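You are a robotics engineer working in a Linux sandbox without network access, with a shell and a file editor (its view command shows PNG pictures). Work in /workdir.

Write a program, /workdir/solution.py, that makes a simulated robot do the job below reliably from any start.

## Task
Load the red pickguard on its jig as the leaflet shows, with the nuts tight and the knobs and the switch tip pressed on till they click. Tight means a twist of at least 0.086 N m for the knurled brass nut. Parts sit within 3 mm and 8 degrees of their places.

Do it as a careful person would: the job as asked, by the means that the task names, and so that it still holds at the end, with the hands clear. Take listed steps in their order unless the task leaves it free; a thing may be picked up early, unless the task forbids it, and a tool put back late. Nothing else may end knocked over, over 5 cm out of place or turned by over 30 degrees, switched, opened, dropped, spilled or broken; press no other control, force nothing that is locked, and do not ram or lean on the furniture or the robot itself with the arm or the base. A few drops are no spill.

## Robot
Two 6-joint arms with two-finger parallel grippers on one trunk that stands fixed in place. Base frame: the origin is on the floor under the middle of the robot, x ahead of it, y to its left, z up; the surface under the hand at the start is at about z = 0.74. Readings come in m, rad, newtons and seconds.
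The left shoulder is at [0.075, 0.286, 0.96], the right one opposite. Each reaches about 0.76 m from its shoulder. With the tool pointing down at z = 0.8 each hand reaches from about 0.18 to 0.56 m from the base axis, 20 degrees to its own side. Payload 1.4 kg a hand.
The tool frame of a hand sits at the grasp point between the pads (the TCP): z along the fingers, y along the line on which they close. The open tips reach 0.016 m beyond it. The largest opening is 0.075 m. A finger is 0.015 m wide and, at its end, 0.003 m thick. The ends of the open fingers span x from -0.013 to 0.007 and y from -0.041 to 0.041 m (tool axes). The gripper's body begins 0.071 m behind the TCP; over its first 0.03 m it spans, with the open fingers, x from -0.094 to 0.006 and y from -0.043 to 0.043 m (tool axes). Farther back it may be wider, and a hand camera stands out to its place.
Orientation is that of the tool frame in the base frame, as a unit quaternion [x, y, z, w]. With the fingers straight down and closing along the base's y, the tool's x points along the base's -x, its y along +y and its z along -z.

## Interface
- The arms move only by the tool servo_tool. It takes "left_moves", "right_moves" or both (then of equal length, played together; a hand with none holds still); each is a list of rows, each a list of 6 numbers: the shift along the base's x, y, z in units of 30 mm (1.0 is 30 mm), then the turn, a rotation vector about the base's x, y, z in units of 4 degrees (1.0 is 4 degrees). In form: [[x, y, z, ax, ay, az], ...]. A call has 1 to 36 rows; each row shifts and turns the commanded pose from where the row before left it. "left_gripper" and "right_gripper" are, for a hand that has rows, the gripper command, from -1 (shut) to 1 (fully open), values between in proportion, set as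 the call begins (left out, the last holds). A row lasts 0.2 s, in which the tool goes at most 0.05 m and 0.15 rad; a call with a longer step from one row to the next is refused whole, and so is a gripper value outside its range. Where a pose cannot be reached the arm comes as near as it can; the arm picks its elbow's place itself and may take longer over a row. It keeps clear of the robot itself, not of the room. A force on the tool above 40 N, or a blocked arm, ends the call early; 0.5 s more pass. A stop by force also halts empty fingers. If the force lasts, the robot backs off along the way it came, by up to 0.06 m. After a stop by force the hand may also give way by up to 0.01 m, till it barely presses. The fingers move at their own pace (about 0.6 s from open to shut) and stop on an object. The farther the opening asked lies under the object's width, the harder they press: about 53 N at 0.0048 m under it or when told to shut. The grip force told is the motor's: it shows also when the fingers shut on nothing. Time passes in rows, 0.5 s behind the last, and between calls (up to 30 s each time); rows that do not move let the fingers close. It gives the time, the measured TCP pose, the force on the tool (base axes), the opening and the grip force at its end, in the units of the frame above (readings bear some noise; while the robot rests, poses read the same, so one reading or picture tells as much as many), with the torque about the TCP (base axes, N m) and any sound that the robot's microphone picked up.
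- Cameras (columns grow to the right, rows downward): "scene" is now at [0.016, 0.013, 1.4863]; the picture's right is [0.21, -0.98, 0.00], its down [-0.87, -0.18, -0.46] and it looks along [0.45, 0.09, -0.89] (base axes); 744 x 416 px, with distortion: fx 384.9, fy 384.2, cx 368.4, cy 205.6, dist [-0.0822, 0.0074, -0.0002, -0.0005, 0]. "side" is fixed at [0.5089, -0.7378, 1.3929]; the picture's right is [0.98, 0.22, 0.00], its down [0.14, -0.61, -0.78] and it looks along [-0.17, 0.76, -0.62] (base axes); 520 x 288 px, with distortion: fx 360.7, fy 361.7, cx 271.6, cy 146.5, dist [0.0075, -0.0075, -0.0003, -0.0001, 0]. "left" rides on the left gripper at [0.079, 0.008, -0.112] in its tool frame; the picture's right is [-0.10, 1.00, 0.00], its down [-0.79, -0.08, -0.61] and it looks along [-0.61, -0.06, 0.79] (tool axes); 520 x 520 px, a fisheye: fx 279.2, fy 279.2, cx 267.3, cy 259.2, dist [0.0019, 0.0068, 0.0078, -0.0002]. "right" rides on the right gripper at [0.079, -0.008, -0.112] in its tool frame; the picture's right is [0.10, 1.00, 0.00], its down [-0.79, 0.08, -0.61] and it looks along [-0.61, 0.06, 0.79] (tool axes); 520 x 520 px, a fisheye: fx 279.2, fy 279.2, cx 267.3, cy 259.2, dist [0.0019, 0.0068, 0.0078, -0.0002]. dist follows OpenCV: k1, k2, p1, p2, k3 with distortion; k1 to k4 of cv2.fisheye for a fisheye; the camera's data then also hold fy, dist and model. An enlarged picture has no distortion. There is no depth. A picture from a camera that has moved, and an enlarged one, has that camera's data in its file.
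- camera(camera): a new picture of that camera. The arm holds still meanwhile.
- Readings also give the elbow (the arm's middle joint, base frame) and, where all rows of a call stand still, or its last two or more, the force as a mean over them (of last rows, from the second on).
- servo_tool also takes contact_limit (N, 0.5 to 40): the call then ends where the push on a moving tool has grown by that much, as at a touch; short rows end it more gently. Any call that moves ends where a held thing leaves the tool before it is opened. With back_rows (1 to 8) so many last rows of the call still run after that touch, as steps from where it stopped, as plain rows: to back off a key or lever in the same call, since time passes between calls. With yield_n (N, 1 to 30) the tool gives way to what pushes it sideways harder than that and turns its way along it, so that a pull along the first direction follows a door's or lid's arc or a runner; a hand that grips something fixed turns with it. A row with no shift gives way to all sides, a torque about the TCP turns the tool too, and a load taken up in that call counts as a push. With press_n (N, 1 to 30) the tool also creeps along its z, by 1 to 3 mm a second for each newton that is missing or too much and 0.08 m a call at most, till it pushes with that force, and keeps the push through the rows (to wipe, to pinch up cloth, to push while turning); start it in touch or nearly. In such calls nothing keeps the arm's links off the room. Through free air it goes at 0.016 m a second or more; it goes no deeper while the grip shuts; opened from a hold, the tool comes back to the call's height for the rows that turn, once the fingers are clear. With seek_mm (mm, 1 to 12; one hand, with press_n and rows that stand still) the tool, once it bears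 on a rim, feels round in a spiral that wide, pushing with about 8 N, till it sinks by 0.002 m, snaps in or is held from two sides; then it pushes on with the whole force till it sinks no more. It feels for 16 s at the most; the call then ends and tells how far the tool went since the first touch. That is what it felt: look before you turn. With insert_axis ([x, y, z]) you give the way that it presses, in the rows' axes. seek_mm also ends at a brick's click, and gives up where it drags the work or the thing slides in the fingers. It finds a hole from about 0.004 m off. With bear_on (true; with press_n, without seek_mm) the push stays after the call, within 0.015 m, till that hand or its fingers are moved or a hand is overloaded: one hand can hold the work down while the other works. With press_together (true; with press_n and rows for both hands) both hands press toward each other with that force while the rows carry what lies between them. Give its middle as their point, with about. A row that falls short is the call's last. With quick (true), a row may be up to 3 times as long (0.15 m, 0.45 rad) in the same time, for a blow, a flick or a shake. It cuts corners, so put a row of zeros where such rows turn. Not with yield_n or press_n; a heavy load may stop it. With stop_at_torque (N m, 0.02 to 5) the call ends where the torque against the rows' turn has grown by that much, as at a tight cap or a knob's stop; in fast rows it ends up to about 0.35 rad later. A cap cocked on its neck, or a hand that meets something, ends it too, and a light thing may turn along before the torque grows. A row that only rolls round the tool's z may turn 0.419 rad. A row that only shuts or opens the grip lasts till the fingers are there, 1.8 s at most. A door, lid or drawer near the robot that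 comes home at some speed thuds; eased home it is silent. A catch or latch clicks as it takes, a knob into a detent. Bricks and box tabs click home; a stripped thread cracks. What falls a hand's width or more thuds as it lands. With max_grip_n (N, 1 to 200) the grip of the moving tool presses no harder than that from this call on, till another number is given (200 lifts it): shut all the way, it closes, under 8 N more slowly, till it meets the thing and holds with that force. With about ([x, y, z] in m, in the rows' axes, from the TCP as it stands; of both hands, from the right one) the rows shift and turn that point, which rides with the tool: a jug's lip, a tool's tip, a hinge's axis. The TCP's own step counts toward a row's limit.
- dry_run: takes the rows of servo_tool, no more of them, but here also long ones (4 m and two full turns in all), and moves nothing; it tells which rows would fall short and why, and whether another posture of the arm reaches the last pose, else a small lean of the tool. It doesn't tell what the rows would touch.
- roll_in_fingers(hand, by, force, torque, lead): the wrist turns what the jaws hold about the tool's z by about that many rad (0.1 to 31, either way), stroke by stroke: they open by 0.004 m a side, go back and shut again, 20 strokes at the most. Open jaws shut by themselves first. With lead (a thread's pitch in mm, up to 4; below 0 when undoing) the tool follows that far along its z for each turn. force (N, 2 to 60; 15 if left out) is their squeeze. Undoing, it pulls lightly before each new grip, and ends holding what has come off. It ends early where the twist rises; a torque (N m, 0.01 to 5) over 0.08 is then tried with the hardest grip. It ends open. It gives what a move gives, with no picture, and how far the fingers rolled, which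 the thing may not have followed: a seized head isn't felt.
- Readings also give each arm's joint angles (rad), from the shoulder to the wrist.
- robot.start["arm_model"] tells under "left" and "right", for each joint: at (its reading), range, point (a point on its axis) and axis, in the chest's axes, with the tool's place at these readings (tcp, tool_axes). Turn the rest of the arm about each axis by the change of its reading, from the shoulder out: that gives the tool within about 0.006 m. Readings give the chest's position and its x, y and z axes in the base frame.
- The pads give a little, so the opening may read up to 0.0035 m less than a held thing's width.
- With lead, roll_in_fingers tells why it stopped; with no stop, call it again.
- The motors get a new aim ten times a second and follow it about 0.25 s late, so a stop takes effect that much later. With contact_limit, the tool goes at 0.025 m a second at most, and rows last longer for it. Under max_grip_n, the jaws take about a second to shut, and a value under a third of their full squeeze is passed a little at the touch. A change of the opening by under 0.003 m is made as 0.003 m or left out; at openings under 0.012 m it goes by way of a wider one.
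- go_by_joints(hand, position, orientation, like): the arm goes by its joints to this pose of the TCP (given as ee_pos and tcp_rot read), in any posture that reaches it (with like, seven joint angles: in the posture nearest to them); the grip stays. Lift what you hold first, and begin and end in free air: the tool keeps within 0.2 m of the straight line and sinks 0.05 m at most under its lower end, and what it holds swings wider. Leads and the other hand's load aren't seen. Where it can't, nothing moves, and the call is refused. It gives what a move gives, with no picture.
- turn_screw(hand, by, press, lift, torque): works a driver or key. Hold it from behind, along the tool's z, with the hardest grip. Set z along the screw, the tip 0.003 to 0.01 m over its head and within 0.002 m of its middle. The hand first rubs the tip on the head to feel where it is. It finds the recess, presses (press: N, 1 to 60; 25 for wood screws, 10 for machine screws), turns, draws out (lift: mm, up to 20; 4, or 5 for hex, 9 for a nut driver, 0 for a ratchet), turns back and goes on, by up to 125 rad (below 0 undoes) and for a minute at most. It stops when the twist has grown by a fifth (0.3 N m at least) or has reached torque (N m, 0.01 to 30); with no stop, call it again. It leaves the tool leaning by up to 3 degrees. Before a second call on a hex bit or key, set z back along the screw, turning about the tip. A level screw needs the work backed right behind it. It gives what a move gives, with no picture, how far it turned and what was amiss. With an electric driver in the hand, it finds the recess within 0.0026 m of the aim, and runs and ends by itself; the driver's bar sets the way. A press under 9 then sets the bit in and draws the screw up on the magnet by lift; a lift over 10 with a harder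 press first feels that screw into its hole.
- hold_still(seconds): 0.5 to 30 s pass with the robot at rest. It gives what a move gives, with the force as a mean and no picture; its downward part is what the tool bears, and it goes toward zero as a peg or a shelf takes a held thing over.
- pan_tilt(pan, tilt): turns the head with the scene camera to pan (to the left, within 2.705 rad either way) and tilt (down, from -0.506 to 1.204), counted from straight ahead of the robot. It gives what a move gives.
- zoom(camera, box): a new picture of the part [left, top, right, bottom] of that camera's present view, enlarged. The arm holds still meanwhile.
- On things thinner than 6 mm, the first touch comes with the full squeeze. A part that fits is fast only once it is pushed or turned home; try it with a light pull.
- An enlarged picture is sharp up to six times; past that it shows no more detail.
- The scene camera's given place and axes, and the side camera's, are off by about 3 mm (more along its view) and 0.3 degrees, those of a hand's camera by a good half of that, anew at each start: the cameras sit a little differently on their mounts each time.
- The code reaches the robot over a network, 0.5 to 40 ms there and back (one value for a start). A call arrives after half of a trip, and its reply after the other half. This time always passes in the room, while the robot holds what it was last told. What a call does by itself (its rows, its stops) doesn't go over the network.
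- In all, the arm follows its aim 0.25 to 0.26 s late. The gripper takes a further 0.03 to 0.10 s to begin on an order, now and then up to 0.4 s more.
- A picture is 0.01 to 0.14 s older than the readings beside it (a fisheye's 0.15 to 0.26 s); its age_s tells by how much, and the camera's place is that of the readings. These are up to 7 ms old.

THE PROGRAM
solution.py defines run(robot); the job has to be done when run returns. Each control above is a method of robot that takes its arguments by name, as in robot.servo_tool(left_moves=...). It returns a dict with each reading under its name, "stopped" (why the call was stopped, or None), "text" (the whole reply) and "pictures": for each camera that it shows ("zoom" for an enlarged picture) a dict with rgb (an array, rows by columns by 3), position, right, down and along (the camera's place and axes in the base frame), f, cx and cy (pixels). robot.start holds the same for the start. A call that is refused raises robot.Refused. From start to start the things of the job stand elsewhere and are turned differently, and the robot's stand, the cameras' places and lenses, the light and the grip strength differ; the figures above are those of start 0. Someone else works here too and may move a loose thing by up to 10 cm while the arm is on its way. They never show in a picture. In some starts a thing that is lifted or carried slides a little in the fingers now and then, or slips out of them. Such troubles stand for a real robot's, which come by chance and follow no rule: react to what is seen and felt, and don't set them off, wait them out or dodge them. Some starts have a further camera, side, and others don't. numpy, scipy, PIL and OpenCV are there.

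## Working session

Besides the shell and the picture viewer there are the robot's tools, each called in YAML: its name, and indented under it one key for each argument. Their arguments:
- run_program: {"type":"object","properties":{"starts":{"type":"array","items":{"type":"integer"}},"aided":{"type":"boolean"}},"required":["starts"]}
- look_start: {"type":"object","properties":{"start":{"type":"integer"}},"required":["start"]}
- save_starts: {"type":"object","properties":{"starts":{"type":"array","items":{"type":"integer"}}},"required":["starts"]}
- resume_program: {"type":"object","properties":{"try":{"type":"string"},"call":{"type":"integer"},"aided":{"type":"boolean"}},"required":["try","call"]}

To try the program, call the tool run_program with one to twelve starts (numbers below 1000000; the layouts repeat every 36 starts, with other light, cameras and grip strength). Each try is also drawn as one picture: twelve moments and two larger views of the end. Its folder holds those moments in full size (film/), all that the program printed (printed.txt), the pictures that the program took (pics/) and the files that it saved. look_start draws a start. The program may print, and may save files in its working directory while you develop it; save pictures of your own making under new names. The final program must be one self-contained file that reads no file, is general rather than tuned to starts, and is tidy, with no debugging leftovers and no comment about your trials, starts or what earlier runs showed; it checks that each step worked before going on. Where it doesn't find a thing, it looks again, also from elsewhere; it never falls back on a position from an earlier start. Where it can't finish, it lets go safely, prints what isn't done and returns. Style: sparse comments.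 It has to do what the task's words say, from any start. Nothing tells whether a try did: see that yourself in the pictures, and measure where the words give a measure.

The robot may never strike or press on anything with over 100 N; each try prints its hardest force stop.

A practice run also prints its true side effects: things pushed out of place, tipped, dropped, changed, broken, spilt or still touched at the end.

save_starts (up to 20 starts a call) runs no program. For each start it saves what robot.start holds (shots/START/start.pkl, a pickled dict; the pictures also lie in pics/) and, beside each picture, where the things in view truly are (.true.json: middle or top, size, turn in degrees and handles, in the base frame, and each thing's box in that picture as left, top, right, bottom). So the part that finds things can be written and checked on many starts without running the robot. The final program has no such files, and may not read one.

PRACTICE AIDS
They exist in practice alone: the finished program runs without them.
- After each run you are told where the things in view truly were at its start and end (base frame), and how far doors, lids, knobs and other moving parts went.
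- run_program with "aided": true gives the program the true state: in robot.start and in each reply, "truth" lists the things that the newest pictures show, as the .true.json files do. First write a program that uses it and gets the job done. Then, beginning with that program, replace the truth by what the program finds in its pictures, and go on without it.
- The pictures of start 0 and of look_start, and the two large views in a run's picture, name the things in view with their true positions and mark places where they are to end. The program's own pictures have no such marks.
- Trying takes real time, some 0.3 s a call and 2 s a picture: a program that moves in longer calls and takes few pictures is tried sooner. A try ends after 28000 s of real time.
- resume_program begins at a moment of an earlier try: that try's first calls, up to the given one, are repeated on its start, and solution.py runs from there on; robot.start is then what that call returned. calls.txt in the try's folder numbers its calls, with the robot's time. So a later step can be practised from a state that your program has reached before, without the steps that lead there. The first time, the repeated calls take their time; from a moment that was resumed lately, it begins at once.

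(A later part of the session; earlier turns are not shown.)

```bash
cd /workdir/dev && cat p8_job.py
```

```text
# From the jig's middle: the bench's corners, and where other people's things and the wall stand, with their heights.
BENCH_LOW, BENCH_HIGH = np.array([-0.225, -0.425]), np.array([0.35, 0.4])
NEIGHBOURS = [((-1, 0.41), (1, 2), 0.02), ((0.04, 0.42), (1, 2), 0.09), ((0.16, 0.44), (1, 2), 0.27),
              ((-1, -2), (1, -0.43), 0.06), ((0.1, -2), (1, -0.422), 0.12), ((0.14, -2), (1, -0.58), 0.27),
              ((0.365, -2), (1, 2), 1.0)]

# Each step: kind, where on the jig, and in mm the height of its base when home and where it first touches.
Step = namedtuple("Step", "kind spot seat entry")
STEPS = ([Step(COIL, spot, -8.0, 0.0) for spot in COIL_SPOTS] + [Step(COVER, spot, -5.0, 10.3) for spot in COIL_SPOTS]
         + [Step(POT, spot, -8.0, 0.0) for spot in POT_SPOTS] + [Step(SWITCH, SWITCH_SPOT, -24.0, 0.0)]
         + [Step(GUARD, (0, 0, 0), 5.0, 28.0)] + [Step(NUT, spot, 13.0, 28.0) for spot in POT_SPOTS]
         + [Step(KNOB, spot, 13.7, 28.0) for spot in POT_SPOTS] + [Step(TIP, SWITCH_SPOT, 14.0, 22.5)])
GUARD_TOP = 0.0073
TIGHT = 0.16
# How far the arm's readings go on after a light touch.
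GIVE = 0.0005
# How far aside a round part is set to rest on the rim of its place.
RIMS = {POT.name: 0.0045, KNOB.name: 0.0062, TIP.name: 0.0035}
# Where a part is tried in turn, in mm away from the camera and aside.
OFFSETS = np.vstack([np.outer([0, 0, 0.6, 0.6, -0.6, -0.6], [1, 0]), ring(1.4, 6)]) * MM
WIDE = (18, 13, 9, 6, 4, 2.5)
# How far the pickguard may sink when it slides in the fingers.
DROOP = pose(FINGERTIP, rot_y(0.28)) @ pose(-FINGERTIP)


def above(T, height):
    return shifted(T, [0, 0, height])


class Bench:
    """What is known of the things on the bench, and the ways of looking at them."""

    def __init__(self, robot):
        self.robot = robot
        self.arms = [Arm(robot, side) for side in SIDES]
        self.active, self.load, self.hold, self.started, self.way_back = None, None, None, None, []
        self.loose, self.mounted, self.fixtures, self.gone = [], [], {}, []
        self.failures, self.sought, self.lifted = 0, None, False

    def things(self):
        return self.mounted + self.loose + list(self.fixtures.values())

    def relief(self, *without):
        return Relief(self.ground, [thing for thing in self.things() if thing not in without and thing is not self.load])

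    def missing(self):
        names = [step.kind.name for step in STEPS[len(self.mounted) - 1:]]
        for thing in self.loose:
            names.remove(thing.name)
        return names

    def park(self):
        arm = self.active
        if arm:
            arm.drift = np.eye(4)
            try:
                path = route(arm, PARKED[arm.side], self.relief(), arm.opening)
            except Failed:
                way_back, self.way_back = self.way_back, []
                arm.follow(way_back or [arm.q])
                path = route(arm, PARKED[arm.side], self.relief(), arm.opening)
            if not arm.follow(path):
                raise Failed("the %s arm was stopped on its way" % arm.side)
            self.active = None

    def travel(self, arm, T, opening=None):
        if self.active is not arm:
            self.park()
            self.active = arm
        arm.resync()
        if opening is not None and opening < arm.opening:
            arm.grip(opening)
        load = apply(self.hold, np.vstack([self.load.shape.corners, self.load.shape.edges[::3, :3]])) if self.load else None
        if self.load and self.load.kind is GUARD:
            load = np.vstack([load, apply(DROOP, load)])
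        path = route(arm, arm.joints(T), self.relief(), arm.width if opening is None else opening, load)
        self.way_back = path[::-1] + [arm.q]
        if not arm.follow(path, still=3, **({} if opening is None else arm.grip_options(opening))):
            raise Failed("the %s arm was stopped on its way" % arm.side)

    def scene_view(self, middle=None, zoom=4.0):
        if middle is None:
            view = self.wide = View(self.robot.camera(camera="scene")["pictures"]["scene"])
        else:
            size = np.array([self.wide.w, self.wide.h])
            middle = np.clip(middle, size / zoom / 2, size - size / zoom / 2)
            frame = np.r_[middle - size / zoom / 2, middle + size / zoom / 2]
            view = View(self.robot.zoom(camera="scene", box=frame.tolist())["pictures"]["zoom"])
        view.T = self.scene_error @ view.T
        return view

    def find_jig(self):
        self.jig, self.scene_error = Thing(JIG, flat_pose(0.45, 0.1, JIG_TOP, 0)), np.eye(4)
        for pan in (0.15, -0.3, 0.6):
            self.robot.pan_tilt(pan=pan, tilt=1.05)
            flat = level_view([self.scene_view()], JIG_TOP, (0.1, -0.5), (0.85, 0.7), 0.0015)
            start = best_shift(flat, [turned(self.jig.pose, a, self.jig.centre()) for a in np.arange(-5, 6) * 0.03],
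                               lambda *_: JIG.shape.edges, 0.35, 2)[1]
            views = [self.scene_view(self.wide.project(apply(start, [dx, 0, 0])), 4.4) for dx in (-0.08, 0.08)]
            fit = fit_pose(views, lambda *_: JIG.shape.edges, start, start, [0.01] * 3 + [0.008, 0.008, 0.03], (16, 12, 8, 5, 3, 2.5))
            if fit.support > 0.4:
                break
        else:
            raise Failed("the jig is not in view")
        self.wood = wood_tone(self.wide, Thing(JIG, fit.pose))
        level = flat_pose(*fit.pose[:2, 3], JIG_TOP, yaw_of(fit.pose))
        self.scene_error = level @ inv(fit.pose)
        self.lay_out(shifted(level, [-self.platform_shift(), 0, 0]))
        self.scene_error = self.jig.pose @ inv(fit.pose)

    def platform_shift(self):
        """How much farther out than it is the head sees the edge of the robot's platform, the first one from the robot's side."""
        flat = level_view([self.scene_view()], SLAB_HIGH[2], (SLAB_HIGH[0] - 0.015, -0.2), (SLAB_HIGH[0] + 0.015, 0.2), 0.0005)
        steps = np.linalg.norm(np.diff(np.median(tones(flat, 0.7), 1), axis=0), axis=1)[::-1]
        peaks = np.flatnonzero((steps[:-1] > max(0.008, 0.15 * steps.max())) & (steps[:-1] > steps[1:]))
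        return 0.0005 * (peaks[0] + 1.5) - 0.015 if len(peaks) else 0.0

    def lay_out(self, T):
        self.jig.pose, self.mounted = T, [self.jig]
        self.low, self.high = T[:2, 3] + BENCH_LOW, T[:2, 3] + BENCH_HIGH
        self.ground = np.full(MAP_SIZE, TABLE, np.float32)
        for low, high, height in NEIGHBOURS:
            (x0, y0), (x1, y1) = np.maximum(map_cells(T[:2, 3] + [low, high]), 0)
            self.ground[x0:x1, y0:y1] = TABLE + height

    def bench_views(self):
        """Enlarged pictures from the head that together show the whole bench."""
        wide = self.scene_view()
        grid = np.mgrid[self.low[0]:self.high[0] + 0.04:0.02, self.low[1] - 0.03:self.high[1] + 0.04:0.02].reshape(2, -1).T
        uv = wide.project(raised(grid[grid[:, 0] > SLAB_HIGH[0] + 0.02], TABLE))
        tile, views = np.array([wide.w, wide.h]) / 4 - 14, []
        for row in np.arange(uv[:, 1].min(), uv[:, 1].max(), tile[1]):
            band = uv[(uv[:, 1] > row - 8) & (uv[:, 1] < row + tile[1] + 8), 0]
            views += [self.scene_view(np.array([column, row]) + tile / 2) for column in np.arange(band.min(), band.max(), tile[0])]
        return views

    def find_large(self, flat, kind, place, turns, reach):
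        thing = Thing(kind, self.jig.pose @ pose(place))
        tries = [turned(thing.pose, a, thing.pose[:3, 3]) for a in turns]
        thing.pose = best_shift(flat, tries, lambda view, T: visible_edges(view, thing, T, self.things()), reach, 2)[1]
        fit = fit_thing(flat, thing, self.things(), world_prior(thing.pose, [0.005, 0.005, 0.0005], [0.002, 0.002, 0.05]), (6, 4, 2.5, 2.5))
        thing.pose = fit.pose
        return thing, fit.support

    def find_guard(self, flat):
        """Adds the pickguard to the loose things: it lies on its stand, or else askew where it fell."""
        guard, support = self.find_large(flat, GUARD, (0, 0.15, -0.0085), np.arange(-20, 21) * 0.03, 0.3)
        if support < 0.6 and "stand" in self.fixtures:
            fits = []
            for height in (-0.02, 0, 0.02):
                T = self.find_large(flat, GUARD, (0, 0.1, height), np.arange(-40, 41) * 0.03, 0.3)[0].pose
                fits += [fit_thing(flat, guard, self.mounted, [0.01] * 3 + [0.08] * 3, WIDE + (2.5,), T @ pose(R=rot(turn)))
                         for turn in raised(np.vstack([ring(0.08, 6), ring(0.2, 10)]), 0)]
            guard.pose, support = max(fits, key=lambda fit: fit.support)[:2]
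        if support > 0.4:
            self.loose.append(guard)
            self.fixtures.setdefault("stand", Thing(STAND, guard.pose))

    def survey(self):
        """Finds all that is not on the jig anew, with the head's camera."""
        self.park()
        views, known = self.bench_views(), self.loose
        self.loose = [thing for thing in known if thing.kind is not GUARD and self.beyond_survey(thing)]
        flat = level_view(views, TABLE, self.low - 0.03, self.high + 0.05, 0.001)
        for name in ("leaflet", "bar"):
            self.fixtures.pop(name, None)
        if GUARD.name in self.missing():
            self.find_guard(flat)
        self.fixtures["leaflet"] = self.find_large(flat, LEAFLET, (0.18, 0, -0.03), np.arange(-8, 9) * 0.02, 0.16)[0]
        bar, support = self.find_large(flat, BAR, (-0.12, -0.24, -0.03), np.arange(0, PI, 0.04), 0.15)
        if support > 0.3:
            self.fixtures["bar"] = bar
        self.search(views, self.low, self.high, self.wood)
        for thing in known:
            twin = next((other for other in self.loose if other.name == thing.name and thing.near([other], 0.004)), None)
            if twin and thing.kind is NUT_UPSIDE_DOWN:
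                twin.become(thing.kind, thing.pose)
        for thing in self.loose if known else ():
            thing.unsure = not thing.near([old for old in known if old.kind is thing.kind and not old.unsure], 0.004)

    def beyond_survey(self, thing):
        """Whether the head would miss a known thing: one that has fallen over, lies at its seat or is out of its sight."""
        fallen = thing.kind.rest is not None and not thing.unsure
        at_seat = thing.seat is not None and norm((thing.pose - thing.seat)[:2, 3]) < 0.03
        return fallen or at_seat or self.hidden(apply(thing.pose, thing.shape.corners)).mean() > 0.2

    def hidden(self, pts):
        """Which points the head can't see."""
        eye = self.wide.T[:3, 3]
        return np.any([SLAB.hides(eye, pts)] + [thing.shape.hides(apply(inv(thing.pose), eye), apply(inv(thing.pose), pts))
                                               for thing in [self.jig, *self.fixtures.values()]], 0)

    def search(self, views, low, high, wood):
        """Adds the missing parts that these pictures show; one that has been carried may have fallen on top of something."""
        kinds = PARTS * 2 + tuple(kind for kind in FALLEN if part_name(kind) == self.sought)
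        for support in [None] + [thing for thing in self.things() if thing.name in TOPS and (self.lifted or self.failures > 2)]:
            corners = np.array([low, high]) if support is None else apply(support.pose, support.shape.corners)[:, :2]
            start, end = np.maximum(low, corners.min(0)), np.minimum(high, corners.max(0))
            if self.missing() and (end - start > 0.01).all():
                found = find_parts(views, start, end, self.missing(), kinds, self.things(), wood, support)
                self.loose += [thing for thing in found if not thing.near(self.gone, 0.005)]

    def viewpoints(self, arm, points, line):
        """For each point a random tool pose whose camera sees it along line, and which of these poses are safe."""
        tools = random_tools(len(points), 0.9)
        turns, distances = tools[:, :3, :3], np.linspace(0.2, 0.3, len(points))
        tools[:, :3, 3] = points - np.einsum("nij,nj->ni", turns, CAMERA_PLACE + np.outer(distances, line))
        q = arm.rough_joints(tools)
        keep = np.flatnonzero((joint_margin(q) > 0.12) & (q[:, 2] > 0.9) & (turns[:, 2] @ line < -0.55))
        clear = self.relief().room(tools[keep], FULL_OPENING, 25) > 0.04
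        return tools, keep[clear & (body_gap(arm, tools[keep], FULL_OPENING) > 0.03)]

    def go_over(self, point, slant=0.05):
        """Brings a hand's camera over a point, as nearly at this slant as it gets; gives that arm, if there is one."""
        line, options = unit(np.array([-0.26, 0, 0.97])), []
        for arm in self.arms:
            tools, keep = self.viewpoints(arm, np.tile(point, (4000, 1)), line)
            screened = SLAB.hides(point - [0.012, 0, 0], tools[keep, :3, :3] @ CAMERA_PLACE + tools[keep, :3, 3])
            costs = (np.abs(np.arccos(-tools[keep, 2, :3] @ line) - slant) + screened
                     + 0.05 * np.abs(arm.rough_joints(tools[keep])[:, 5]) + 0.15 * (arm is not self.active))
            options += [(cost, arm, T) for cost, T in zip(costs, tools[keep])]
        if options:
            _, arm, T = min(options, key=lambda option: option[0])
            arm.drift = np.eye(4)
            self.travel(arm, T, FULL_OPENING)
            return arm

    def look_again(self, name):
        """Looks closely where a missing part was last."""
        if name in self.missing() and name != GUARD.name and self.gone and self.gone[-1].name == name:
            lost = self.gone.pop()
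            lost.pose = self.grounded(lost)
            self.loose.append(lost)
            with suppress(Failed):
                self.inspect(lost, 0.05)

    def look_round(self, name=None):
        """Looks for missing parts with the hands' cameras where the head can't see; for a named one, everywhere."""
        relief, patch, places = self.relief(), np.mgrid[-0.05:0.06:0.02, -0.06:0.07:0.02, 0:1].reshape(3, -1).T, []
        for x in np.linspace(self.low[0] + 0.055, self.high[0] - 0.06, 4):
            for y in np.linspace(self.low[1] + 0.07, self.high[1] - 0.07, 6):
                pts = patch + [x, y, TABLE]
                if np.mean(relief.height(pts, 1) < TABLE + 0.05) > 0.3:
                    places.append((np.mean(self.hidden(pts) & (relief.height(pts, 1) < TABLE + 0.002)) < 0.15, y > 0.1, x, y))
        places += [(False, -1, *lost.centre()[:2]) for lost in self.gone[-1:] if lost.name == name]
        for plain, _, x, y in sorted(places):
            for thing in [thing for thing in self.loose if thing.unsure and thing.kind in FALLEN]:
                with suppress(Failed):
                    self.inspect(thing)
            enough = any(thing.name == name for thing in self.loose) if name else plain or not self.missing()
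            if enough:
                return
            point = np.array([x, y, TABLE])
            if arm := self.go_over(point):
                self.search([arm.picture(point, 0.125)], np.maximum(self.low, point[:2] - 0.1),
                            np.minimum(self.high, point[:2] + 0.1), arm.wood)

    def fit_mounted(self, views, point, shift, turn, reach=0.0, reaches=(18, 12, 8, 5, 3, 2.5)):
        """Fits the jig with what is on it to pictures from one place; the pose that it gives is that of point."""
        frame = start = pose(point)
        samples = {view: np.vstack([carried(visible_edges(view, thing, thing.pose, self.things()), inv(frame) @ thing.pose)
                                    for thing in self.mounted]) for view in views}
        if reach:
            tries = [above(turned(frame, a, point), h) for a in np.arange(-2, 3) * turn / 2 for h in (-0.7 * reach, 0, 0.7 * reach)]
            start = best_shift(views[-1], tries, lambda view, _: samples[view], 2.2 * reach, 4)[1]
        return fit_pose(views, lambda view, _: samples[view], frame if start is None else start, frame, [shift] * 3 + [turn] * 3, reaches)

    def tour(self, arm, seed):
        """Points of the jig, each with a tool pose that shows it, in postures that differ as much as they can."""
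        points = self.jig.pose[:3, 3] + np.random.default_rng(seed).uniform([-0.1, -0.07, 0], [0.06, 0.07, 0], (3000, 3))
        tools, keep = self.viewpoints(arm, points, np.array([-0.48, 0, 0.88]))
        q = arm.rough_joints(tools)
        chosen = [keep[np.abs(q[keep, 4:]).sum(1).argmin()]]
        while len(chosen) < 9:
            gaps = np.linalg.norm((q[keep, None] - q[chosen]) * [3, 1.5, 1, 1, 1, 0.7], axis=-1).min(1)
            chosen.append(keep[gaps.argmax()])
        i = chosen[0]
        while chosen:
            i = chosen.pop(int(np.abs(q[chosen] - q[i]).max(1).argmin()))
            if arm.rough_joints(tools[i])[2] > 0.85:
                yield points[i], tools[i]

    def calibrate(self, arm):
        """Looks at the jig from many sides to learn where this arm's hand truly is."""
        sightings, good, woods = [], [], []
        for point, T in (stop for seed in (2, 3, 4) for stop in self.tour(arm, seed)):
            try:
                self.travel(arm, T, FULL_OPENING)
            except Failed:
                continue
            view, sure = arm.picture(point, 0.12), len(good) >= 4
            fit = self.fit_mounted([view], point, 0.03, 0.03 if sure else 0.11, 0.006 if sure else 0.018)
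            if fit.support > 0.45 and fit.count > 80:
                spread = np.linalg.inv(fit.info + np.eye(6)) + np.diag([0.0003] * 3 + [0.0015] * 3) ** 2
                sightings.append((fit.support, view, inv(view.T) @ fit.pose, pose(point), np.linalg.inv(np.linalg.cholesky(spread))))
                good = arm.calibrate([seen[1:] for seen in sightings if seen[0] > 0.8 * max(seen[0] for seen in sightings)])
                woods.append(wood_tone(view, self.jig))
            if len(good) == 9:
                break
        arm.find_fingers([seen[1] for seen in sightings])
        if len(good) < 5 or len(arm.calibrate(good)) < 5:
            raise Failed("the %s hand's camera can't make out the jig" % arm.side)
        arm.wood = np.median(woods, 0)

    def match(self, view, thing, trial, reach, span):
        """The best fit of a guess at how a thing lies, shifted by up to reach and turned by up to span."""
        kind, others = trial.kind, [other for other in self.things() if other is not thing]
        step = min(0.003 / kind.shape.radius, 0.26)
        turns = np.arange(-int(span / step), int(span / step) + 1) * step if kind is not POT else [0]
        starts = [best_shift(view, [turned(trial.pose, a, trial.centre()) for a in group],
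                             lambda view, T: visible_edges(view, trial, T, others), reach)
                  for group in np.array_split(turns, int(np.ceil(len(turns) / max(3, len(turns) / 8))))]
        starts = [trial.pose] + [T for _, T in sorted(starts, key=lambda pair: -pair[0])[:3] if T is not None]
        fit = max((fit_thing(view, trial, others, world_prior(T, [0.005, 0.005, 0.0015], [0.008, 0.008, 0.1]), (10, 7, 5, 3, 2.5), T)
                   for T in starts), key=lambda fit: fit.support)
        if kind is POT:
            trial.pose = by_its_board(view, Thing(POT, fit.pose), others, PI)
            return fit_thing(view, trial, others, world_prior(trial.pose, [0.001] * 3, [0.008, 0.008, 0.02]), (4, 3, 2.5))
        return fit

    def grounded(self, thing):
        """The level pose in which a thing would rest on what is under it."""
        level = np.percentile(self.relief(thing).height(thing.centre() + raised(ring(0.6 * thing.shape.radius, 16), 0), 0), 40)
        return flat_pose(*thing.pose[:2, 3], level, yaw_of(thing.pose))

    def see_loose(self, arm, thing, reach=0.014):
        """Looks at a thing under the hand and corrects its pose."""
        view = arm.picture(thing.centre(), thing.shape.radius + reach + 0.006)
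        if len(visible_edges(view, thing, thing.pose, self.things())) < 12:
            return
        fit = self.match(view, thing, copy(thing), reach, 0.1 * (thing.kind.period > 0))
        if fit.support < 0.37:
            self.forget(thing)
        thing.pose = fit.pose

    def at_rest(self, view, thing, reach):
        """The best fit among the ways in which a part stands or lies on a level top: the part so, and the fit's support."""
        kinds = [kind for kind in PARTS + FALLEN if part_name(kind) == thing.name and kind.shape is not thing.shape]
        start, rivals = self.grounded(thing), []
        for kind in [thing.kind][thing.is_propped():] + kinds:
            fit = self.match(view, thing, Thing(kind, start), reach, kind.period / 2)
            found = Thing(kind, fit.pose)
            rivals.append((found, fit.support * self.likely(view, found, thing), fit.count))
        fair = 0.7 * max(support for _, support, _ in rivals)
        return max(rivals, key=lambda rival: (rival[1] - fair) * rival[2])[:2]

    def likely(self, view, found, thing):
        twins = [other for other in self.things() if other is not thing and other.name == thing.name]
        return colour_misfit(view, found, view.arm.wood) < 16 and not found.near(twins, 0.008) and not green_beside(view, found)

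    def any_way(self, views, thing, reach, found):
        """Weighs a part that was found at rest against all the ways in which it could be propped up."""
        def support(rival):
            supports = []
            for view in views:
                moved = best_shift(view, [rival.pose], lambda view, T: visible_edges(view, rival, T, others), 0.003, 2)[1]
                supports.append(max(fit_thing(view, rival, others, [0.0015] * 3 + [0.01] * 3, (6, 4, 3, 2.5), T).support for T in (None, moved)))
            return (np.mean(supports) - 0.07 * rival.is_propped()) * self.likely(views[0], rival, thing)

        others, point, relief = [other for other in self.things() if other is not thing], thing.centre(), self.relief(thing)
        levels = {TABLE if height < JIG_TOP - 0.012 else JIG_TOP + 0.003 for height in relief.height(point + raised(ring(reach, 24), 0), 0)}
        kind, rivals = next(kind for kind in PARTS if kind.name == thing.name), [found]
        for rank, rival in enumerate(find_any_way(views, kind, point, levels, reach, others)):
            # Only a pot or the switch rests askew with nothing to lean on.
            if kind is POT or kind is SWITCH or relief.height(rival.centre(), int(kind.shape.radius / CELL) + 4) > TABLE + 0.002:
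                rivals.append(rival)
            if rank == 0:
                thing.become(rival.kind, rival.pose)
                rivals.append(self.at_rest(views[0], thing, 0.006)[0])
        return max(((rival, support(rival)) for rival in rivals), key=lambda pair: pair[1])

    def inspect(self, thing, reach=0.014):
        """Looks at a thing from above, where it shows best whether it stands or lies; after a mishap, also from aside."""
        thing.unsure, point, radius = False, thing.centre(), thing.shape.radius + reach + 0.012
        if arm := self.go_over(point):
            view = arm.picture(point, radius)
            found, support = self.at_rest(view, thing, reach)
            if self.failures and support < 0.65 and (arm := self.go_over(point, 0.6)):
                found, support = self.any_way([view, arm.picture(point, radius)], thing, reach, found)
            if support < 0.37:
                thing.pose = shifted(thing.pose, point - thing.centre())
                self.forget(thing)
            thing.become(found.kind, found.pose)

    def forget(self, thing):
        self.loose.remove(thing)
        self.gone.append(thing)
        self.started = None if thing is self.started else self.started
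        raise Failed("the %s is not where it was" % thing.name)

    def see_held(self, view, wide=False):
        """Corrects where the part lies in the fingers."""
        thing, frame = self.load, view.tool @ pose((0, 0, 0.01))
        if view.width < 0.003:
            raise Failed("the %s has slipped out" % thing.name)
        inner = inv(frame) @ view.tool @ self.hold

        def edges(view, T):
            return carried(visible_edges(view, thing, T @ inner, self.things()), inner)

        fit = fit_pose([view], edges, frame, frame, [0.0007] * 3 + [0.02] * 3, WIDE if wide else (8, 5, 3, 2.5))
        if fit.support < 0.5 or (wide and thing.kind is GUARD):
            turns, drops = ((product((-0.05, 0, 0.05), (-0.05, 0, 0.06, 0.13, 0.2, 0.27), (-0.05, 0, 0.05)), [0]) if thing.kind is GUARD
                            else (np.outer(np.arange(-3, 4), [0, 0.13, 0]), np.arange(-1, 4) * 0.003))
            starts = [above(frame @ pose(R=rot(turn)), -drop) for turn in turns for drop in drops]
            fits = [fit_pose([view], edges, T, T, world_prior(T, [0.001, 0.001, 0.002], [0.03] * 3), WIDE) for T in starts]
            caution = (0.15 + 6 / max(fit.count, 1)) * np.array([20, 20, 20, 1, 1, 1])
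            fit = max(fit._replace(support=fit.support + 0.04), *fits, key=lambda fit: fit.support - norm(caution * difference(frame, fit.pose)))
        thing.pose = fit.pose @ inner
        self.hold = inv(view.tool) @ thing.pose
        return fit

    def refit(self, view, thing):
        """Corrects the place and heading of a part that stands on the jig, within the play that it has there."""
        sigma = world_prior(thing.pose, [0.0005, 0.0005, 0.00005], [0.0005, 0.0005, 0.02])
        fit = fit_thing(view, thing, self.things(), sigma, (6, 4, 3, 2.5))
        if fit.support > 0.4 and fit.count > 50 and norm(fit.pose[:2, 3] - thing.seat[:2, 3]) < 0.0015:
            thing.pose = fit.pose

    def find_lever(self, view, switch):
        """Corrects the switch's place by the bright end of its lever, which the pickguard may have pushed aside."""
        lever, others = Thing(LEVER, switch.pose), [thing for thing in self.things() if thing is not switch]
        start = best_shift(view, [lever.pose], lambda view, T: visible_edges(view, lever, T, others), 0.0025, 1)[1]
        if start is not None:
            fit = fit_thing(view, lever, others, world_prior(start, [0.001, 0.001, 0.00005], [0.0005] * 3), (3, 2.5, 2.5), start)
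            if fit.support > 0.45 and fit.count > 20:
                switch.pose = fit.pose

    def sight(self, arm, point, radius, target=None, wide=False):
        """One picture that ties the hand to the jig, and the held part to the hand."""
        view = arm.picture(point, radius)
        if self.load:
            self.load.pose = view.tool @ self.hold
        views, fit = [view], self.fit_mounted([view], point, 0.002, 0.004)
        if fit.count < 110:
            views.append(arm.picture(point, radius + 0.045))
            fit = self.fit_mounted(views, point, 0.002, 0.004)
        if fit.support < 0.55:
            fit = max(fit, self.fit_mounted(views, point, 0.004, 0.004, 0.004), key=lambda fit: fit.support)
        if fit.support < 0.3:
            raise Failed("the jig can't be made out")
        arm.drift = pose(point) @ inv(fit.pose) @ arm.drift
        arm.place_view(view)
        if self.load:
            view.held = self.see_held(view, wide)
        if target:
            self.refit(view, target)
        return view
```

```bash
cd /workdir/runs && for s in 55 56 59 252 58 261; do echo "== $s"; grep "BENCH\|PICK\|FAILED\|NOLEG\|grip" 046_start$s/trace.txt | cut -c1-150; done; grep -n "BENCH" ../dev/d_spy.py
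```

```text
== 55
76 136 NOLEG nut
76 136 PICK nut right [459.3, -241.1, 740.0] w 15.0 lean 32 final
78 140    grip (1) 27.9
87 152    feel_bench (4) BENCH -1.0 F [-1.4, 0.4, 3.3] at [-0.3, -0.0, -2.7] [0.1, 0.1, -0.1]
94 159    grip (1) 14.4
95 160    grip (1) 13.7
103 168    grip (1) 24.6
104 170 PICK nut right [653.0, -266.3, 740.0] w 15.0 lean 32 final
116 182    feel_bench (5) BENCH -0.4 F [-1.7, -0.5, 2.9] at [-0.9, -0.1, -2.7] [-0.2, 0.2, 0.1]
123 189    grip (1) 14.6
124 190    grip (1) 13.7
132 198    grip (1) 24.7
133 200 PICK lying switch tip left [324.3, 190.9, 740.0] w 11.8 lean -0 via [333.2, 245.1]
137 215    grip (1) 22.4
145 227    feel_bench (4) BENCH 0.1 F [-1.1, -0.4, 5.0] at [-1.1, 0.4, -1.4] [0.0, 0.5, -0.2]
151 232    grip (1) 11.1
152 233    grip (1) 10.8
160 242    grip (1) 21.8
161 244 PICK knob left [485.9, -123.0, 740.0] w 19.0 lean 32 final
171 256    feel_bench (4) BENCH -0.3 F [0.3, -1.1, -0.3] at [2.4, -2.0, -4.0] [-0.6, -0.5, -0.1]
177 262    grip (1) 18.5
178 263    grip (1) 17.7
186 271    grip (1) 28.7
== 56
83 161 PICK nut right [594.2, -20.9, 740.0] w 15.0 lean 32 final
86 172    grip (1) 28.0
95 189    feel_bench (4) BENCH 0.1 F [-2.1, -0.5, 3.1] at [-0.1, -0.1, -1.9] [0.1, 0.1, 0.0]
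99 194    grip (1) 14.6
100 195    grip (1) 13.7
108 203    grip (1) 24.9
109 205 PICK nut left [467.8, -54.6, 740.0] w 15.0 lean 22 final
113 219    grip (1) 27.2
122 234    feel_bench (4) BENCH 0.5 F [0.3, 0.5, 4.0] at [-1.7, 0.7, -3.4] [0.4, -0.0, 0.1]
129 241    grip (1) 14.6
130 242    grip (1) 13.7
138 251    grip (1) 24.6
139 253 NOLEG nut
139 253 PICK lying switch tip left [286.2, 413.4, 740.0] w 11.8 lean -0 via [282.6, 300.7]
141 259    grip (1) 21.6
149 271    feel_bench (4) BENCH -0.2 F [-1.3, -0.8, 5.4] at [-2.3, -1.5, -3.5] [-0.2, 0.5, -0.0]
157 278    grip (1) 10.9
158 279    grip (1) 10.6
166 288    grip (1) 21.6
167 290 PICK knob left [424.9, -60.3, 740.0] w 19.0 lean -12 final
170 298 FAILED Failed('the knob is not where it was') 
== 59
73 138 PICK nut right [425.7, -294.6, 740.0] w 15.0 lean -12 final
75 141    grip (1) 27.1
83 152    feel_bench (3) BENCH -1.9 F [-0.3, 0.3, 3.3] at [0.2, 0.1, -1.5] [0.0, -0.0, 0.0]
94 160    feel_bench (4) BENCH -0.1 F [-1.3, -0.7, 3.4] at [-0.5, 0.1, -3.1] [0.3, -0.1, 0.1]
102 167    grip (1) 14.3
103 168    grip (1) 13.5
104 169 FAILED Failed('the right arm was stopped') 
107 172    grip (1) 10.9
108 174 PICK nut right [428.7, -109.4, 740.0] w 15.0 lean -12 final
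116 184    feel_bench (3) BENCH -1.2 F [0.2, -0.5, 2.1] at [-0.2, 0.1, -1.8] [0.1, 0.3, -0.1]
130 194    feel_bench (6) BENCH 0.3 F [-2.5, -0.6, 3.8] at [-1.5, -0.0, -2.1] [0.7, 0.4, 0.1]
138 202    grip (1) 15.4
139 203    grip (1) 14.5
147 212    grip (1) 25.6
148 214 PICK nut right [453.5, -153.2, 740.0] w 15.0 lean -12 final
159 224    feel_bench (3) BENCH -1.8 F [-1.3, -1.5, 2.2] at [-0.2, -0.5, -1.3] [-0.2, 0.7, 0.1]
171 233    feel_bench (4) BENCH 0.5 F [0.4, -1.4, 3.4] at [-0.8, -0.1, -2.3] [-0.1, 0.5, 0.1]
179 240    grip (1) 14.4
180 241    grip (1) 13.7
188 250    grip (1) 24.8
189 252 PICK lying switch tip left [373.5, 339.6, 740.0] w 11.8 lean 42 final
192 264    grip (1) 22.6
201 276    feel_bench (4) BENCH -0.3 F [-2.3, 0.4, 6.6] at [-0.8, 0.8, -3.4] [0.2, 0.4, 0.0]
209 282    grip (1) 10.5
210 284    grip (1) 10.3
218 292    grip (1) 21.3
219 294 PICK knob right [606.1, -187.8, 740.0] w 19.0 lean 22 final
237 322    feel_bench (5) BENCH -0.6 F [-2.8, -1.2, 2.5] at [-0.2, 0.0, -5.2] [0.2, 0.2, -0.2]
245 328    grip (1) 18.7
246 329    grip (1) 18.1
254 338    grip (1) 29.1
== 252
83 163 PICK nut right [251.5, -247.1, 740.0] w 15.0 lean -0 final
85 168    grip (1) 27.3
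93 176    feel_bench (3) BENCH -1.5 F [-0.3, 1.1, 7.4] at [-0.5, -0.3, -2.3] [-0.5, 1.1, -0.2]
104 184    feel_bench (5) BENCH 0.1 F [-0.2, 1.3, 8.9] at [-1.8, -0.8, -2.9] [-0.3, 0.7, -0.1]
110 190    grip (1) 14.3
111 191    grip (1) 13.9
119 200    grip (1) 24.9
120 202 PICK nut right [194.5, -26.7, 740.0] w 15.0 lean -22 final
129 220    feel_bench (3) BENCH -2.0 F [-0.2, -2.6, 5.7] at [-1.2, -0.6, -1.8] [-0.0, 0.1, -0.1]
139 228    feel_bench (4) BENCH -0.1 F [1.4, -1.2, 5.4] at [-0.9, -0.5, -1.8] [0.1, 0.1, -0.2]
145 234    grip (1) 15.4
146 234    grip (1) 14.7
154 245    grip (1) 25.5
155 247 PICK lying switch tip left [401.4, 237.3, 740.0] w 11.8 lean 12 via [333.6, -59.8]
160 271    grip (1) 23.1
168 284    feel_bench (4) BENCH -0.4 F [-1.9, -0.3, 4.6] at [-1.9, 0.5, -3.0] [0.2, 0.4, 0.0]
176 290    grip (1) 11.4
177 292    grip (1) 10.8
185 300    grip (1) 21.8
186 302 PICK nut right [169.3, -145.1, 740.0] w 15.0 lean -12 via [283.6, -109.8]
197 334    feel_bench (4) BENCH -1.5 F [2.6, -1.5, 8.9] at [-0.8, -0.1, -2.1] [-0.2, 0.7, 0.1]
205 340    feel_bench (4) BENCH 0.2 F [0.3, -0.9, 8.5] at [-1.2, -0.3, -2.1] [-0.8, 0.6, -0.2]
217 349    grip (1) 14.3
218 350    grip (1) 13.9
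222 360 FAILED Failed('the right arm was stopped on its way') 
230 374    grip (1) 24.9
231 376 PICK knob right [316.1, -176.0, 740.0] w 19.0 lean -0 final
240 388    feel_bench (4) BENCH -1.6 F [-1.0, -1.2, 6.8] at [-2.5, -0.5, -5.1] [-0.1, 0.8, -0.1]
254 399    feel_bench (5) BENCH 0.2 F [-1.9, -0.1, 6.5] at [-0.5, -0.0, -4.1] [0.1, 0.0, 0.2]
260 405    grip (1) 18.7
261 406    grip (1) 18.3
269 415    grip (1) 29.3
== 58
78 151 PICK nut right [328.8, -256.1, 740.0] w 15.0 lean -0 final
80 155    grip (1) 27.1
88 164    feel_bench (4) BENCH -0.8 F [-1.8, -0.6, 5.2] at [-3.0, 0.1, -2.2] [-0.0, 0.6, 0.2]
102 176    grip (1) 14.5
103 176    grip (1) 0.0
103 176 FAILED Failed('the fingers did not close on the nut') 
106 178    grip (1) 11.0
107 180 PICK nut right [387.2, -247.9, 740.0] w 15.0 lean -0 final
116 190    feel_bench (4) BENCH -0.5 F [-2.0, 0.2, 4.9] at [-2.3, 0.0, -2.5] [0.1, 0.8, -0.0]
131 201    grip (1) 14.5
132 203    grip (1) 13.8
133 204 FAILED Failed('the right arm was stopped') 
136 206    grip (1) 11.0
137 208 PICK nut right [455.8, -166.9, 740.0] w 15.0 lean -0 final
146 218    feel_bench (4) BENCH -0.4 F [-1.5, -0.4, 5.7] at [-0.7, 0.0, -1.5] [0.2, 0.2, -0.0]
149 221    grip (1) 15.6
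150 222    grip (1) 14.9
158 231    grip (1) 25.7
159 233 NOLEG switch tip
159 233 PICK knob right [371.0, -166.3, 740.0] w 19.0 lean -0 final
169 244    feel_bench (5) BENCH -0.2 F [-1.9, -0.1, 3.5] at [-0.2, 0.3, -4.4] [0.3, -0.1, 0.0]
176 250    grip (1) 18.7
177 251    grip (1) 17.8
185 260    grip (1) 28.8
== 261
77 150 PICK nut right [600.1, -281.0, 740.0] w 15.0 lean -12 final
79 153    grip (1) 27.8
88 169    feel_bench (3) BENCH -0.3 F [0.6, -0.1, 1.7] at [0.6, 0.2, -1.8] [0.1, -0.4, -0.2]
94 175    grip (1) 15.2
95 176    grip (1) 14.6
103 185    grip (1) 25.6
104 187 PICK nut right [339.4, 70.1, 740.0] w 15.0 lean -0 final
113 204    feel_bench (3) BENCH -0.5 F [0.8, 1.0, 3.6] at [0.1, -0.8, -2.0] [-0.5, 0.1, -0.3]
121 211    grip (1) 15.0
122 212    grip (1) 14.2
130 221    grip (1) 25.2
131 223 PICK nut right [327.9, -361.0, 740.0] w 15.0 lean -0 final
142 238    feel_bench (6) BENCH 0.3 F [-1.6, 1.3, 6.6] at [-0.9, 0.1, -2.5] [-0.2, 0.4, -0.1]
149 245    grip (1) 15.4
150 246    grip (1) 14.6
158 255    grip (1) 25.6
159 257 PICK lying switch tip left [361.7, 321.0, 740.0] w 11.8 lean 42 final
163 270    grip (1) 22.8
172 282    feel_bench (4) BENCH 0.3 F [-2.6, -0.5, 8.4] at [-1.1, 0.6, -2.3] [0.3, 0.6, 0.0]
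180 288    grip (1) 10.6
181 290    grip (1) 10.4
189 298    grip (1) 21.4
190 300 PICK knob right [500.4, -182.6, 740.0] w 19.0 lean -0 final
202 321    feel_bench (5) BENCH -0.0 F [-2.0, -0.1, 3.6] at [-1.9, -0.2, -4.2] [0.0, 0.2, 0.3]
216 333    grip (1) 18.4
217 334    grip (1) 17.6
225 343    grip (1) 28.6
63:spy(Job,'feel_bench',lambda s,r,arm,T:'BENCH %s F %s at %s'%(mm(r),TAP.log[-1][2].get(arm.side+'_ft_force'),dd(T,arm.tool())))
```

```bash
cd /workdir/dev && cat p6_arm.py
```

```text
FULL_OPENING = 0.075
STIFFNESS = np.array([80.0, 80.0, 80.0, 10.0, 10.0, 10.0])
SLACK = np.array([2.3, 0.7, 0.3, 0.3, 1.0, 0.5]) * 1e-3
MOST_LEAD = np.array([4, 10, 6, 30, 30, 15]) * 1e-3
CAMERA_PLACE = np.array([0.079, 0.0, -0.112])
# Calibration: joint offsets, the root's displacement, the camera's displacement, sag for each N m.
MODEL_MEAN = np.r_[np.zeros(18), 0, 0.7, 0.7, 5, 20, 0] * 1e-3
MODEL_SIGMA = np.r_[30, 30, 30, 60, 60, 60, 10, 10, 10, 12, 12, 12, 2, 2, 2, 3.5, 3.5, 3.5, 0.1, 0.5, 0.7, 4, 15, 0.1] * 1e-3


class Failed(Exception):
    pass


def eased(q0, q1, side, step=0.035, turn=0.11):
    """Joint values along a straight way in joint space, slow at both ends."""
    probes = [fk(side, q0 + (q1 - q0) * s) for s in np.linspace(0, 1, 7)]
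    gaps = np.array([difference(a, b) for a, b in zip(probes, probes[1:])])
    n = 6 * max(np.linalg.norm(gaps[:, :3], axis=1).max() / step, np.linalg.norm(gaps[:, 3:], axis=1).max() / turn)
    speeds = np.ones(int(np.ceil(n)) + 2)
    speeds[[0, -1]], speeds[-2] = 0.3, 0.7
    return [q0 + (q1 - q0) * s for s in np.cumsum(speeds) / speeds.sum()]


class Arm:
    """One arm: its readings, where they put the hand in the workplace, and moves that allow for friction."""

    def __init__(self, robot, side):
        self.robot, self.side = robot, side
        self.model, self.drift = MODEL_MEAN.copy(), np.eye(4)
        self.play, self.bias, self.drag = np.zeros(6), np.zeros(6), np.zeros(6)
        self.q, self.heard, self.stop, self.wood = None, "", None, None
        self.read(robot.start)
        self.aim, self.rest, self.lost = fk(side, self.q), self.q, True
        self.opening, self.calm, self.lead, self.wary = FULL_OPENING, True, np.zeros(6), 0.0
        self.first_view = View(robot.start["pictures"][side])
        self.mount, self.tips_seen = inv(self.aim) @ self.first_view.T, None

    def read(self, reply):
        j = np.array(reply[self.side + "_joint angles"])[[0, 1, 3, 4, 5, 6]] - [0, 0, 0, 0, PI / 2, 0]
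        q = j * ([-1, 1, 1, 1, 1, 1] if self.side == "left" else [1, 1, 1, 1, -1, -1])
        T, J = fk(self.side, q), jacobian(self.side, q)
        turn = Rotation.from_quat(reply[self.side + "_tcp_rot"]).as_matrix() @ T[:3, :3].T
        miss = np.r_[reply[self.side + "_ee_pos"] - T[:3, 3], rotvec(turn)]
        spread = np.diag([0.01, 0.01, 0.01, 1.5, 1.5, 1.5])
        self.note(q + J.T @ np.linalg.solve(J @ J.T + spread, miss))
        self.width, self.twist = reply[self.side + "_width"], reply[self.side + "_moment"][2]
        self.heard += reply.get("heard") or ""
        return reply

    def note(self, q):
        if self.q is not None:
            self.play = np.clip(self.play + q - self.q, -SLACK, SLACK)
        self.q = q

    def true_pose(self, q, play, model):
        bent = q - play + model[:6] + model[18:] * gravity_torque(self.side, q)
        return self.root(model) @ fk(self.side, bent)

    def root(self, model):
        return self.drift @ pose(ARM_ROOT[self.side]) @ nudge(model[6:12]) @ pose(-ARM_ROOT[self.side])

    def tool(self, q=None):
        return self.true_pose(self.q if q is None else q, self.play, self.model)

    def rough_joints(self, T):
        return ik(self.side, inv(self.root(self.model)) @ T) - self.model[:6] - self.model[18:] * [0, 9, 5, 0.5, 0, 0]

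    def joints(self, T):
        q = ik(self.side, inv(self.root(self.model)) @ T) - self.model[:6]
        if not (np.isfinite(q).all() and q[2] > 0.4):
            raise Failed("a pose is out of reach")
        q = q - self.model[18:] * gravity_torque(self.side, q)
        return q + np.clip(self.play + q - self.q, -SLACK, SLACK)

    def friction(self, q):
        load = np.abs(gravity_torque(self.side, q))
        return np.array([3.0, 1.3 * load[1], 8.0, 3.5 + 5 * load[3], 5.0, 5.0]) * 1e-3 + self.drag

    def resync(self):
        """Makes the commanded pose known again, and takes off any push."""
        aim = fk(self.side, self.q + self.bias)
        try:
            self.read(self.robot.go_by_joints(hand=self.side, position=aim[:3, 3].tolist(),
                                              orientation=Rotation.from_matrix(aim[:3, :3]).as_quat().tolist()))
        except self.robot.Refused:
            aim = aim if self.lost else self.aim
        self.aim, self.rest, self.lead, self.lost = aim, self.q, np.zeros(6), False

    def rows(self, aims):
        rows = []
        for q in aims:
            T = fk(self.side, np.clip(q, JOINT_LOW + 0.002, JOINT_HIGH - 0.002))
            row = np.r_[(T[:3, 3] - self.aim[:3, 3]) / 0.03, rotvec(T[:3, :3] @ self.aim[:3, :3].T) / np.radians(4)]
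            parts = int(max(norm(row[:3]) / 1.6, norm(row[3:]) / 2.1)) + 1
            rows += [(row.round(9) / parts).tolist()] * parts
            self.aim = T
        return rows

    def send(self, aims, still=0, **options):
        """Plays joint aims; tells whether all of them ran."""
        if self.lost:
            self.resync()
        rows, self.calm = self.rows(aims) + [[0.0] * 6] * still, still > 1 or not aims
        for i in range(0, len(rows), 36):
            reply = self.read(self.robot.servo_tool(**{self.side + "_moves": rows[i:i + 36]}, **options))
            self.stop = reply["stopped"]
            if self.stop or any("out of reach" in key for key in reply):
                self.lost, self.wary = True, self.wary + 0.006 * ("robot's body" in reply["text"])
                return False
        return True

    def follow(self, path, push=None, still=0, **options):
        """Goes through these joint values, each joint led by its friction; push adds a force row by row."""
        if self.lost:
            self.resync()
        aims, before, start = [], self.q, self.q
        for i, q in enumerate(path):
            way = np.clip((q - before) / 0.0006, -1, 1) * (np.abs(path[-1] - start) + 4 * np.abs(q - before) > 0.002)
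            aims.append(q + way * self.friction(q) + self.bias + (0 if push is None else push[i]))
            before = q
        for q in path[:-1]:
            self.note(q)
        done = self.send(aims, still, **options)
        self.rest, self.lead = self.q, np.zeros(6)
        if done and push is None and still > 1:
            self.learn(aims[-1], way, 0.08)
        return done

    def learn(self, aim, way, rate):
        miss = np.clip(aim - self.q - way * self.friction(self.q) - self.bias, -0.008, 0.008) * (np.abs(way) == 1)
        self.bias = np.clip(self.bias + rate * miss, -0.02, 0.02)
        self.drag = np.clip(self.drag + rate * miss * way, -0.002, 0.008)

    def step(self, change, gain=0.45):
        """One small move of some joints, led further the longer they fall short; the others rest amid their friction."""
        way, before = np.sign(change), self.q
        self.send([np.where(way, self.q, self.rest) + change + way * 0.9 * self.friction(self.q) + self.bias + self.lead])
        self.rest = np.where(way, self.q, self.rest)
        short = np.abs(way) * np.clip(change - (self.q - before), -0.006, 0.006)
        self.lead = np.clip(self.lead + gain * short, -MOST_LEAD, MOST_LEAD)

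    def line(self, T, step=0.012):
        A = self.tool()
        shift, turn = T[:3, 3] - A[:3, 3], rotvec(T[:3, :3] @ A[:3, :3].T)
        speeds = np.ones(int(max(norm(shift) / step, norm(turn) / 0.08)) + 2)
        speeds[-1] = 0.4
        return [self.joints(pose(A[:3, 3] + s * shift, rot(s * turn) @ A[:3, :3])) for s in np.cumsum(speeds) / speeds.sum()]

    def move(self, T, step=0.012, **options):
        if not self.follow(self.line(T, step), **options) or norm((self.tool() - T)[:3, 3]) > 0.012:
            raise Failed("the %s arm was stopped" % self.side)

    def settle(self, goal, hold=np.eye(4), within=0.001, reach=0.02, rise=0.0, tries=6):
        """Small steps of shoulder and wrist till a frame held by the hand is at goal; gives what is left.

        reach weighs the heading. With rise, it stops that high, where the shoulder alone would carry it on to goal."""
        for attempt in range(tries + 1):
            P, J = self.tool() @ hold, jacobian(self.side, self.q, hold[:3, 3])
            miss = np.r_[goal[:3, 3] - P[:3, 3], rotvec(goal[:3, :3] @ P[:3, :3].T)[2] * (reach > 0)]
            slope = J[:2, 1] / J[2, 1] * (rise > 0)
            miss[:3] -= np.r_[slope * miss[2], -rise]
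            error = max(norm(miss[:2]), abs(miss[3]) * reach)
            level = abs(miss[2]) < max(0.4 * rise, within)
            if (level and error < within) or attempt == tries:
                return error
            J = np.vstack([J[:2] - np.outer(slope, J[2]), J[2], J[5]])
            joints, aims = ([3, 4, 5], [0, 1, 3]) if level else ([1, 3, 4, 5], [0, 1, 2, 3])
            change = np.zeros(6)
            change[joints] = np.linalg.solve(J[np.ix_(aims, joints)], miss[aims])
            self.step(change * (np.abs(change) * [0, 0.5, 0, 0.25, 0.18, reach] > 0.5 * within))

    def feel(self, goal, hold, reach, sink, tries=12):
        """Lowers a held frame lightly onto goal's level and slides it toward goal; tells whether it sank in."""
        for _ in range(tries):
            P, J = self.tool() @ hold, jacobian(self.side, self.q, hold[:3, 3])
            miss = np.r_[goal[:3, 3] - P[:3, 3], rotvec(goal[:3, :3] @ P[:3, :3].T)[2] * (reach > 0)]
            if miss[2] > sink:
                return True
            miss[:2] -= J[:2, 1] / J[2, 1] * min(miss[2], 0)
            change = np.zeros(6)
            change[3:] = np.linalg.solve(J[[0, 1, 5], 3:], miss[[0, 1, 3]])
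            change *= np.abs(change) * [0, 0, 0, 0.25, 0.18, reach] > 0.00015
            change[1] = max(miss[2] - sink - 0.001, -0.003) / J[2, 1]
            self.step(change, 0.9)
        return goal[2, 3] - (self.tool() @ hold)[2, 3] > sink

    def touch(self, goal, hold):
        """Lowers a held frame in short steps till it comes to rest near goal; tells whether it does."""
        heights = [(self.tool() @ hold)[2, 3]]
        while heights[-1] > goal[2, 3] - 0.006 and len(heights) < 12:
            self.feel(shifted(goal, [0, 0, heights[-1] - goal[2, 3]]), hold, 0.0, 0.001, 1)
            heights.append((self.tool() @ hold)[2, 3])
            if len(heights) > 3 and heights[-4] - heights[-1] < 0.001:
                return True
        return False

    def bear(self, path, forces, point, still=0):
        """Follows a path while a point of the tool pushes down with these forces."""
        forces = np.broadcast_to(forces, len(path))
        return self.follow(path, [jacobian(self.side, q, point)[2] * -f / STIFFNESS for q, f in zip(path, forces)], still)

    def swing(self, T, axis, angle, force=0.0, step=0.14):
        """Turns the tool from pose T about a vertical axis while it bears down; tells whether it got there."""
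        speeds = np.ones(int(abs(angle) / step) + 1 + (abs(angle) > 0.5))
        speeds[[0, -1]] = 0.6
        path = [self.joints(turned(T, a, axis)) for a in angle * np.cumsum(speeds) / speeds.sum()]
        return self.bear(path, force, apply(inv(T), axis))

    def steady_twist(self):
        twists = [self.twist]
        for _ in range(3):
            self.send([], still=1)
            twists.append(self.twist)
        return np.mean(twists)

    def grip_options(self, opening):
        self.opening = float(np.clip(opening, 0, FULL_OPENING))
        return {self.side + "_gripper": 2 * self.opening / FULL_OPENING - 1}

    def grip(self, opening, **options):
        self.send([], still=1, **self.grip_options(opening), **options)

    def relax(self):
        self.follow([self.q])

    def shut(self):
        """Closes gently first, so that a part that is met askew isn't flung away."""
        self.relax()
        self.grip(0, max_grip_n=7)
        self.grip(0, max_grip_n=200)

    def picture(self, point, radius):
        """An enlarged picture of a ball round a point, with the camera's true pose."""
        if not self.calm:
            self.send([], still=1)
        lens, local = self.first_view, apply(inv(self.tool() @ self.mount_error(self.model) @ self.mount), point)
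        half = float(np.clip(lens.f[0] * np.arctan2(radius, norm(local)), 42, 200))
        u, v = np.clip(lens.pixels(local), half, lens.w - half)
        reply = self.robot.zoom(camera=self.side, box=[u - half, v - half, u + half, v + half])
        if self.side + "_ee_pos" in reply:
            self.read(reply)
        view = View(reply["pictures"]["zoom"])
        view.arm, view.width, view.q, view.play = self, self.width, self.q, self.play
        self.place_view(view)
        return view

    def mount_error(self, model):
        return pose(CAMERA_PLACE) @ nudge(model[12:18]) @ pose(-CAMERA_PLACE)

    def place_view(self, view):
        view.tool = self.true_pose(view.q, view.play, self.model)
        view.T = view.tool @ self.mount_error(self.model) @ self.mount

    def find_fingers(self, views):
        """Measures where the open fingertips lie before the camera."""
        views, frame = [copy(view) for view in views], pose(FINGERTIP)
        for view in views:
            view.T = self.mount
        edges = carried(FINGER_EDGES, inv(frame))
        fit = fit_pose(views, lambda *_: edges, frame, frame, [0.004] * 3 + [0.003] * 3, (20, 14, 10, 6, 4, 2.5))
        self.tips_seen = fit.pose[:3, 3] if fit.support > 0.4 else None

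    def calibrate(self, sightings):
        """Fits the model to pictures, each a known pose as seen from the camera; gives those that agree with each other."""
        def misses(model, used):
            out = [(model - MODEL_MEAN) / MODEL_SIGMA]
            for view, seen, anchor, weight in used:
                camera = self.true_pose(view.q, view.play, model) @ self.mount_error(model) @ self.mount
                out.append(weight @ difference(camera @ seen, anchor))
            if self.tips_seen is not None:
                out.append((apply(self.mount_error(model), self.tips_seen) - FINGERTIP) / 0.00025)
            return np.concatenate(out)

        def fitted(used):
            fit = least_squares(misses, self.model, x_scale=MODEL_SIGMA, max_nfev=10, args=(used,))
            return np.sqrt(np.mean(fit.fun ** 2)), fit.x, used

        error, model, used = fitted(sightings)
        while error > 1.3 and len(used) > 3:
            error, model, used = min((fitted(used[:i] + used[i + 1:]) for i in range(len(used))), key=lambda option: option[0])
        self.model = model
        return used
```

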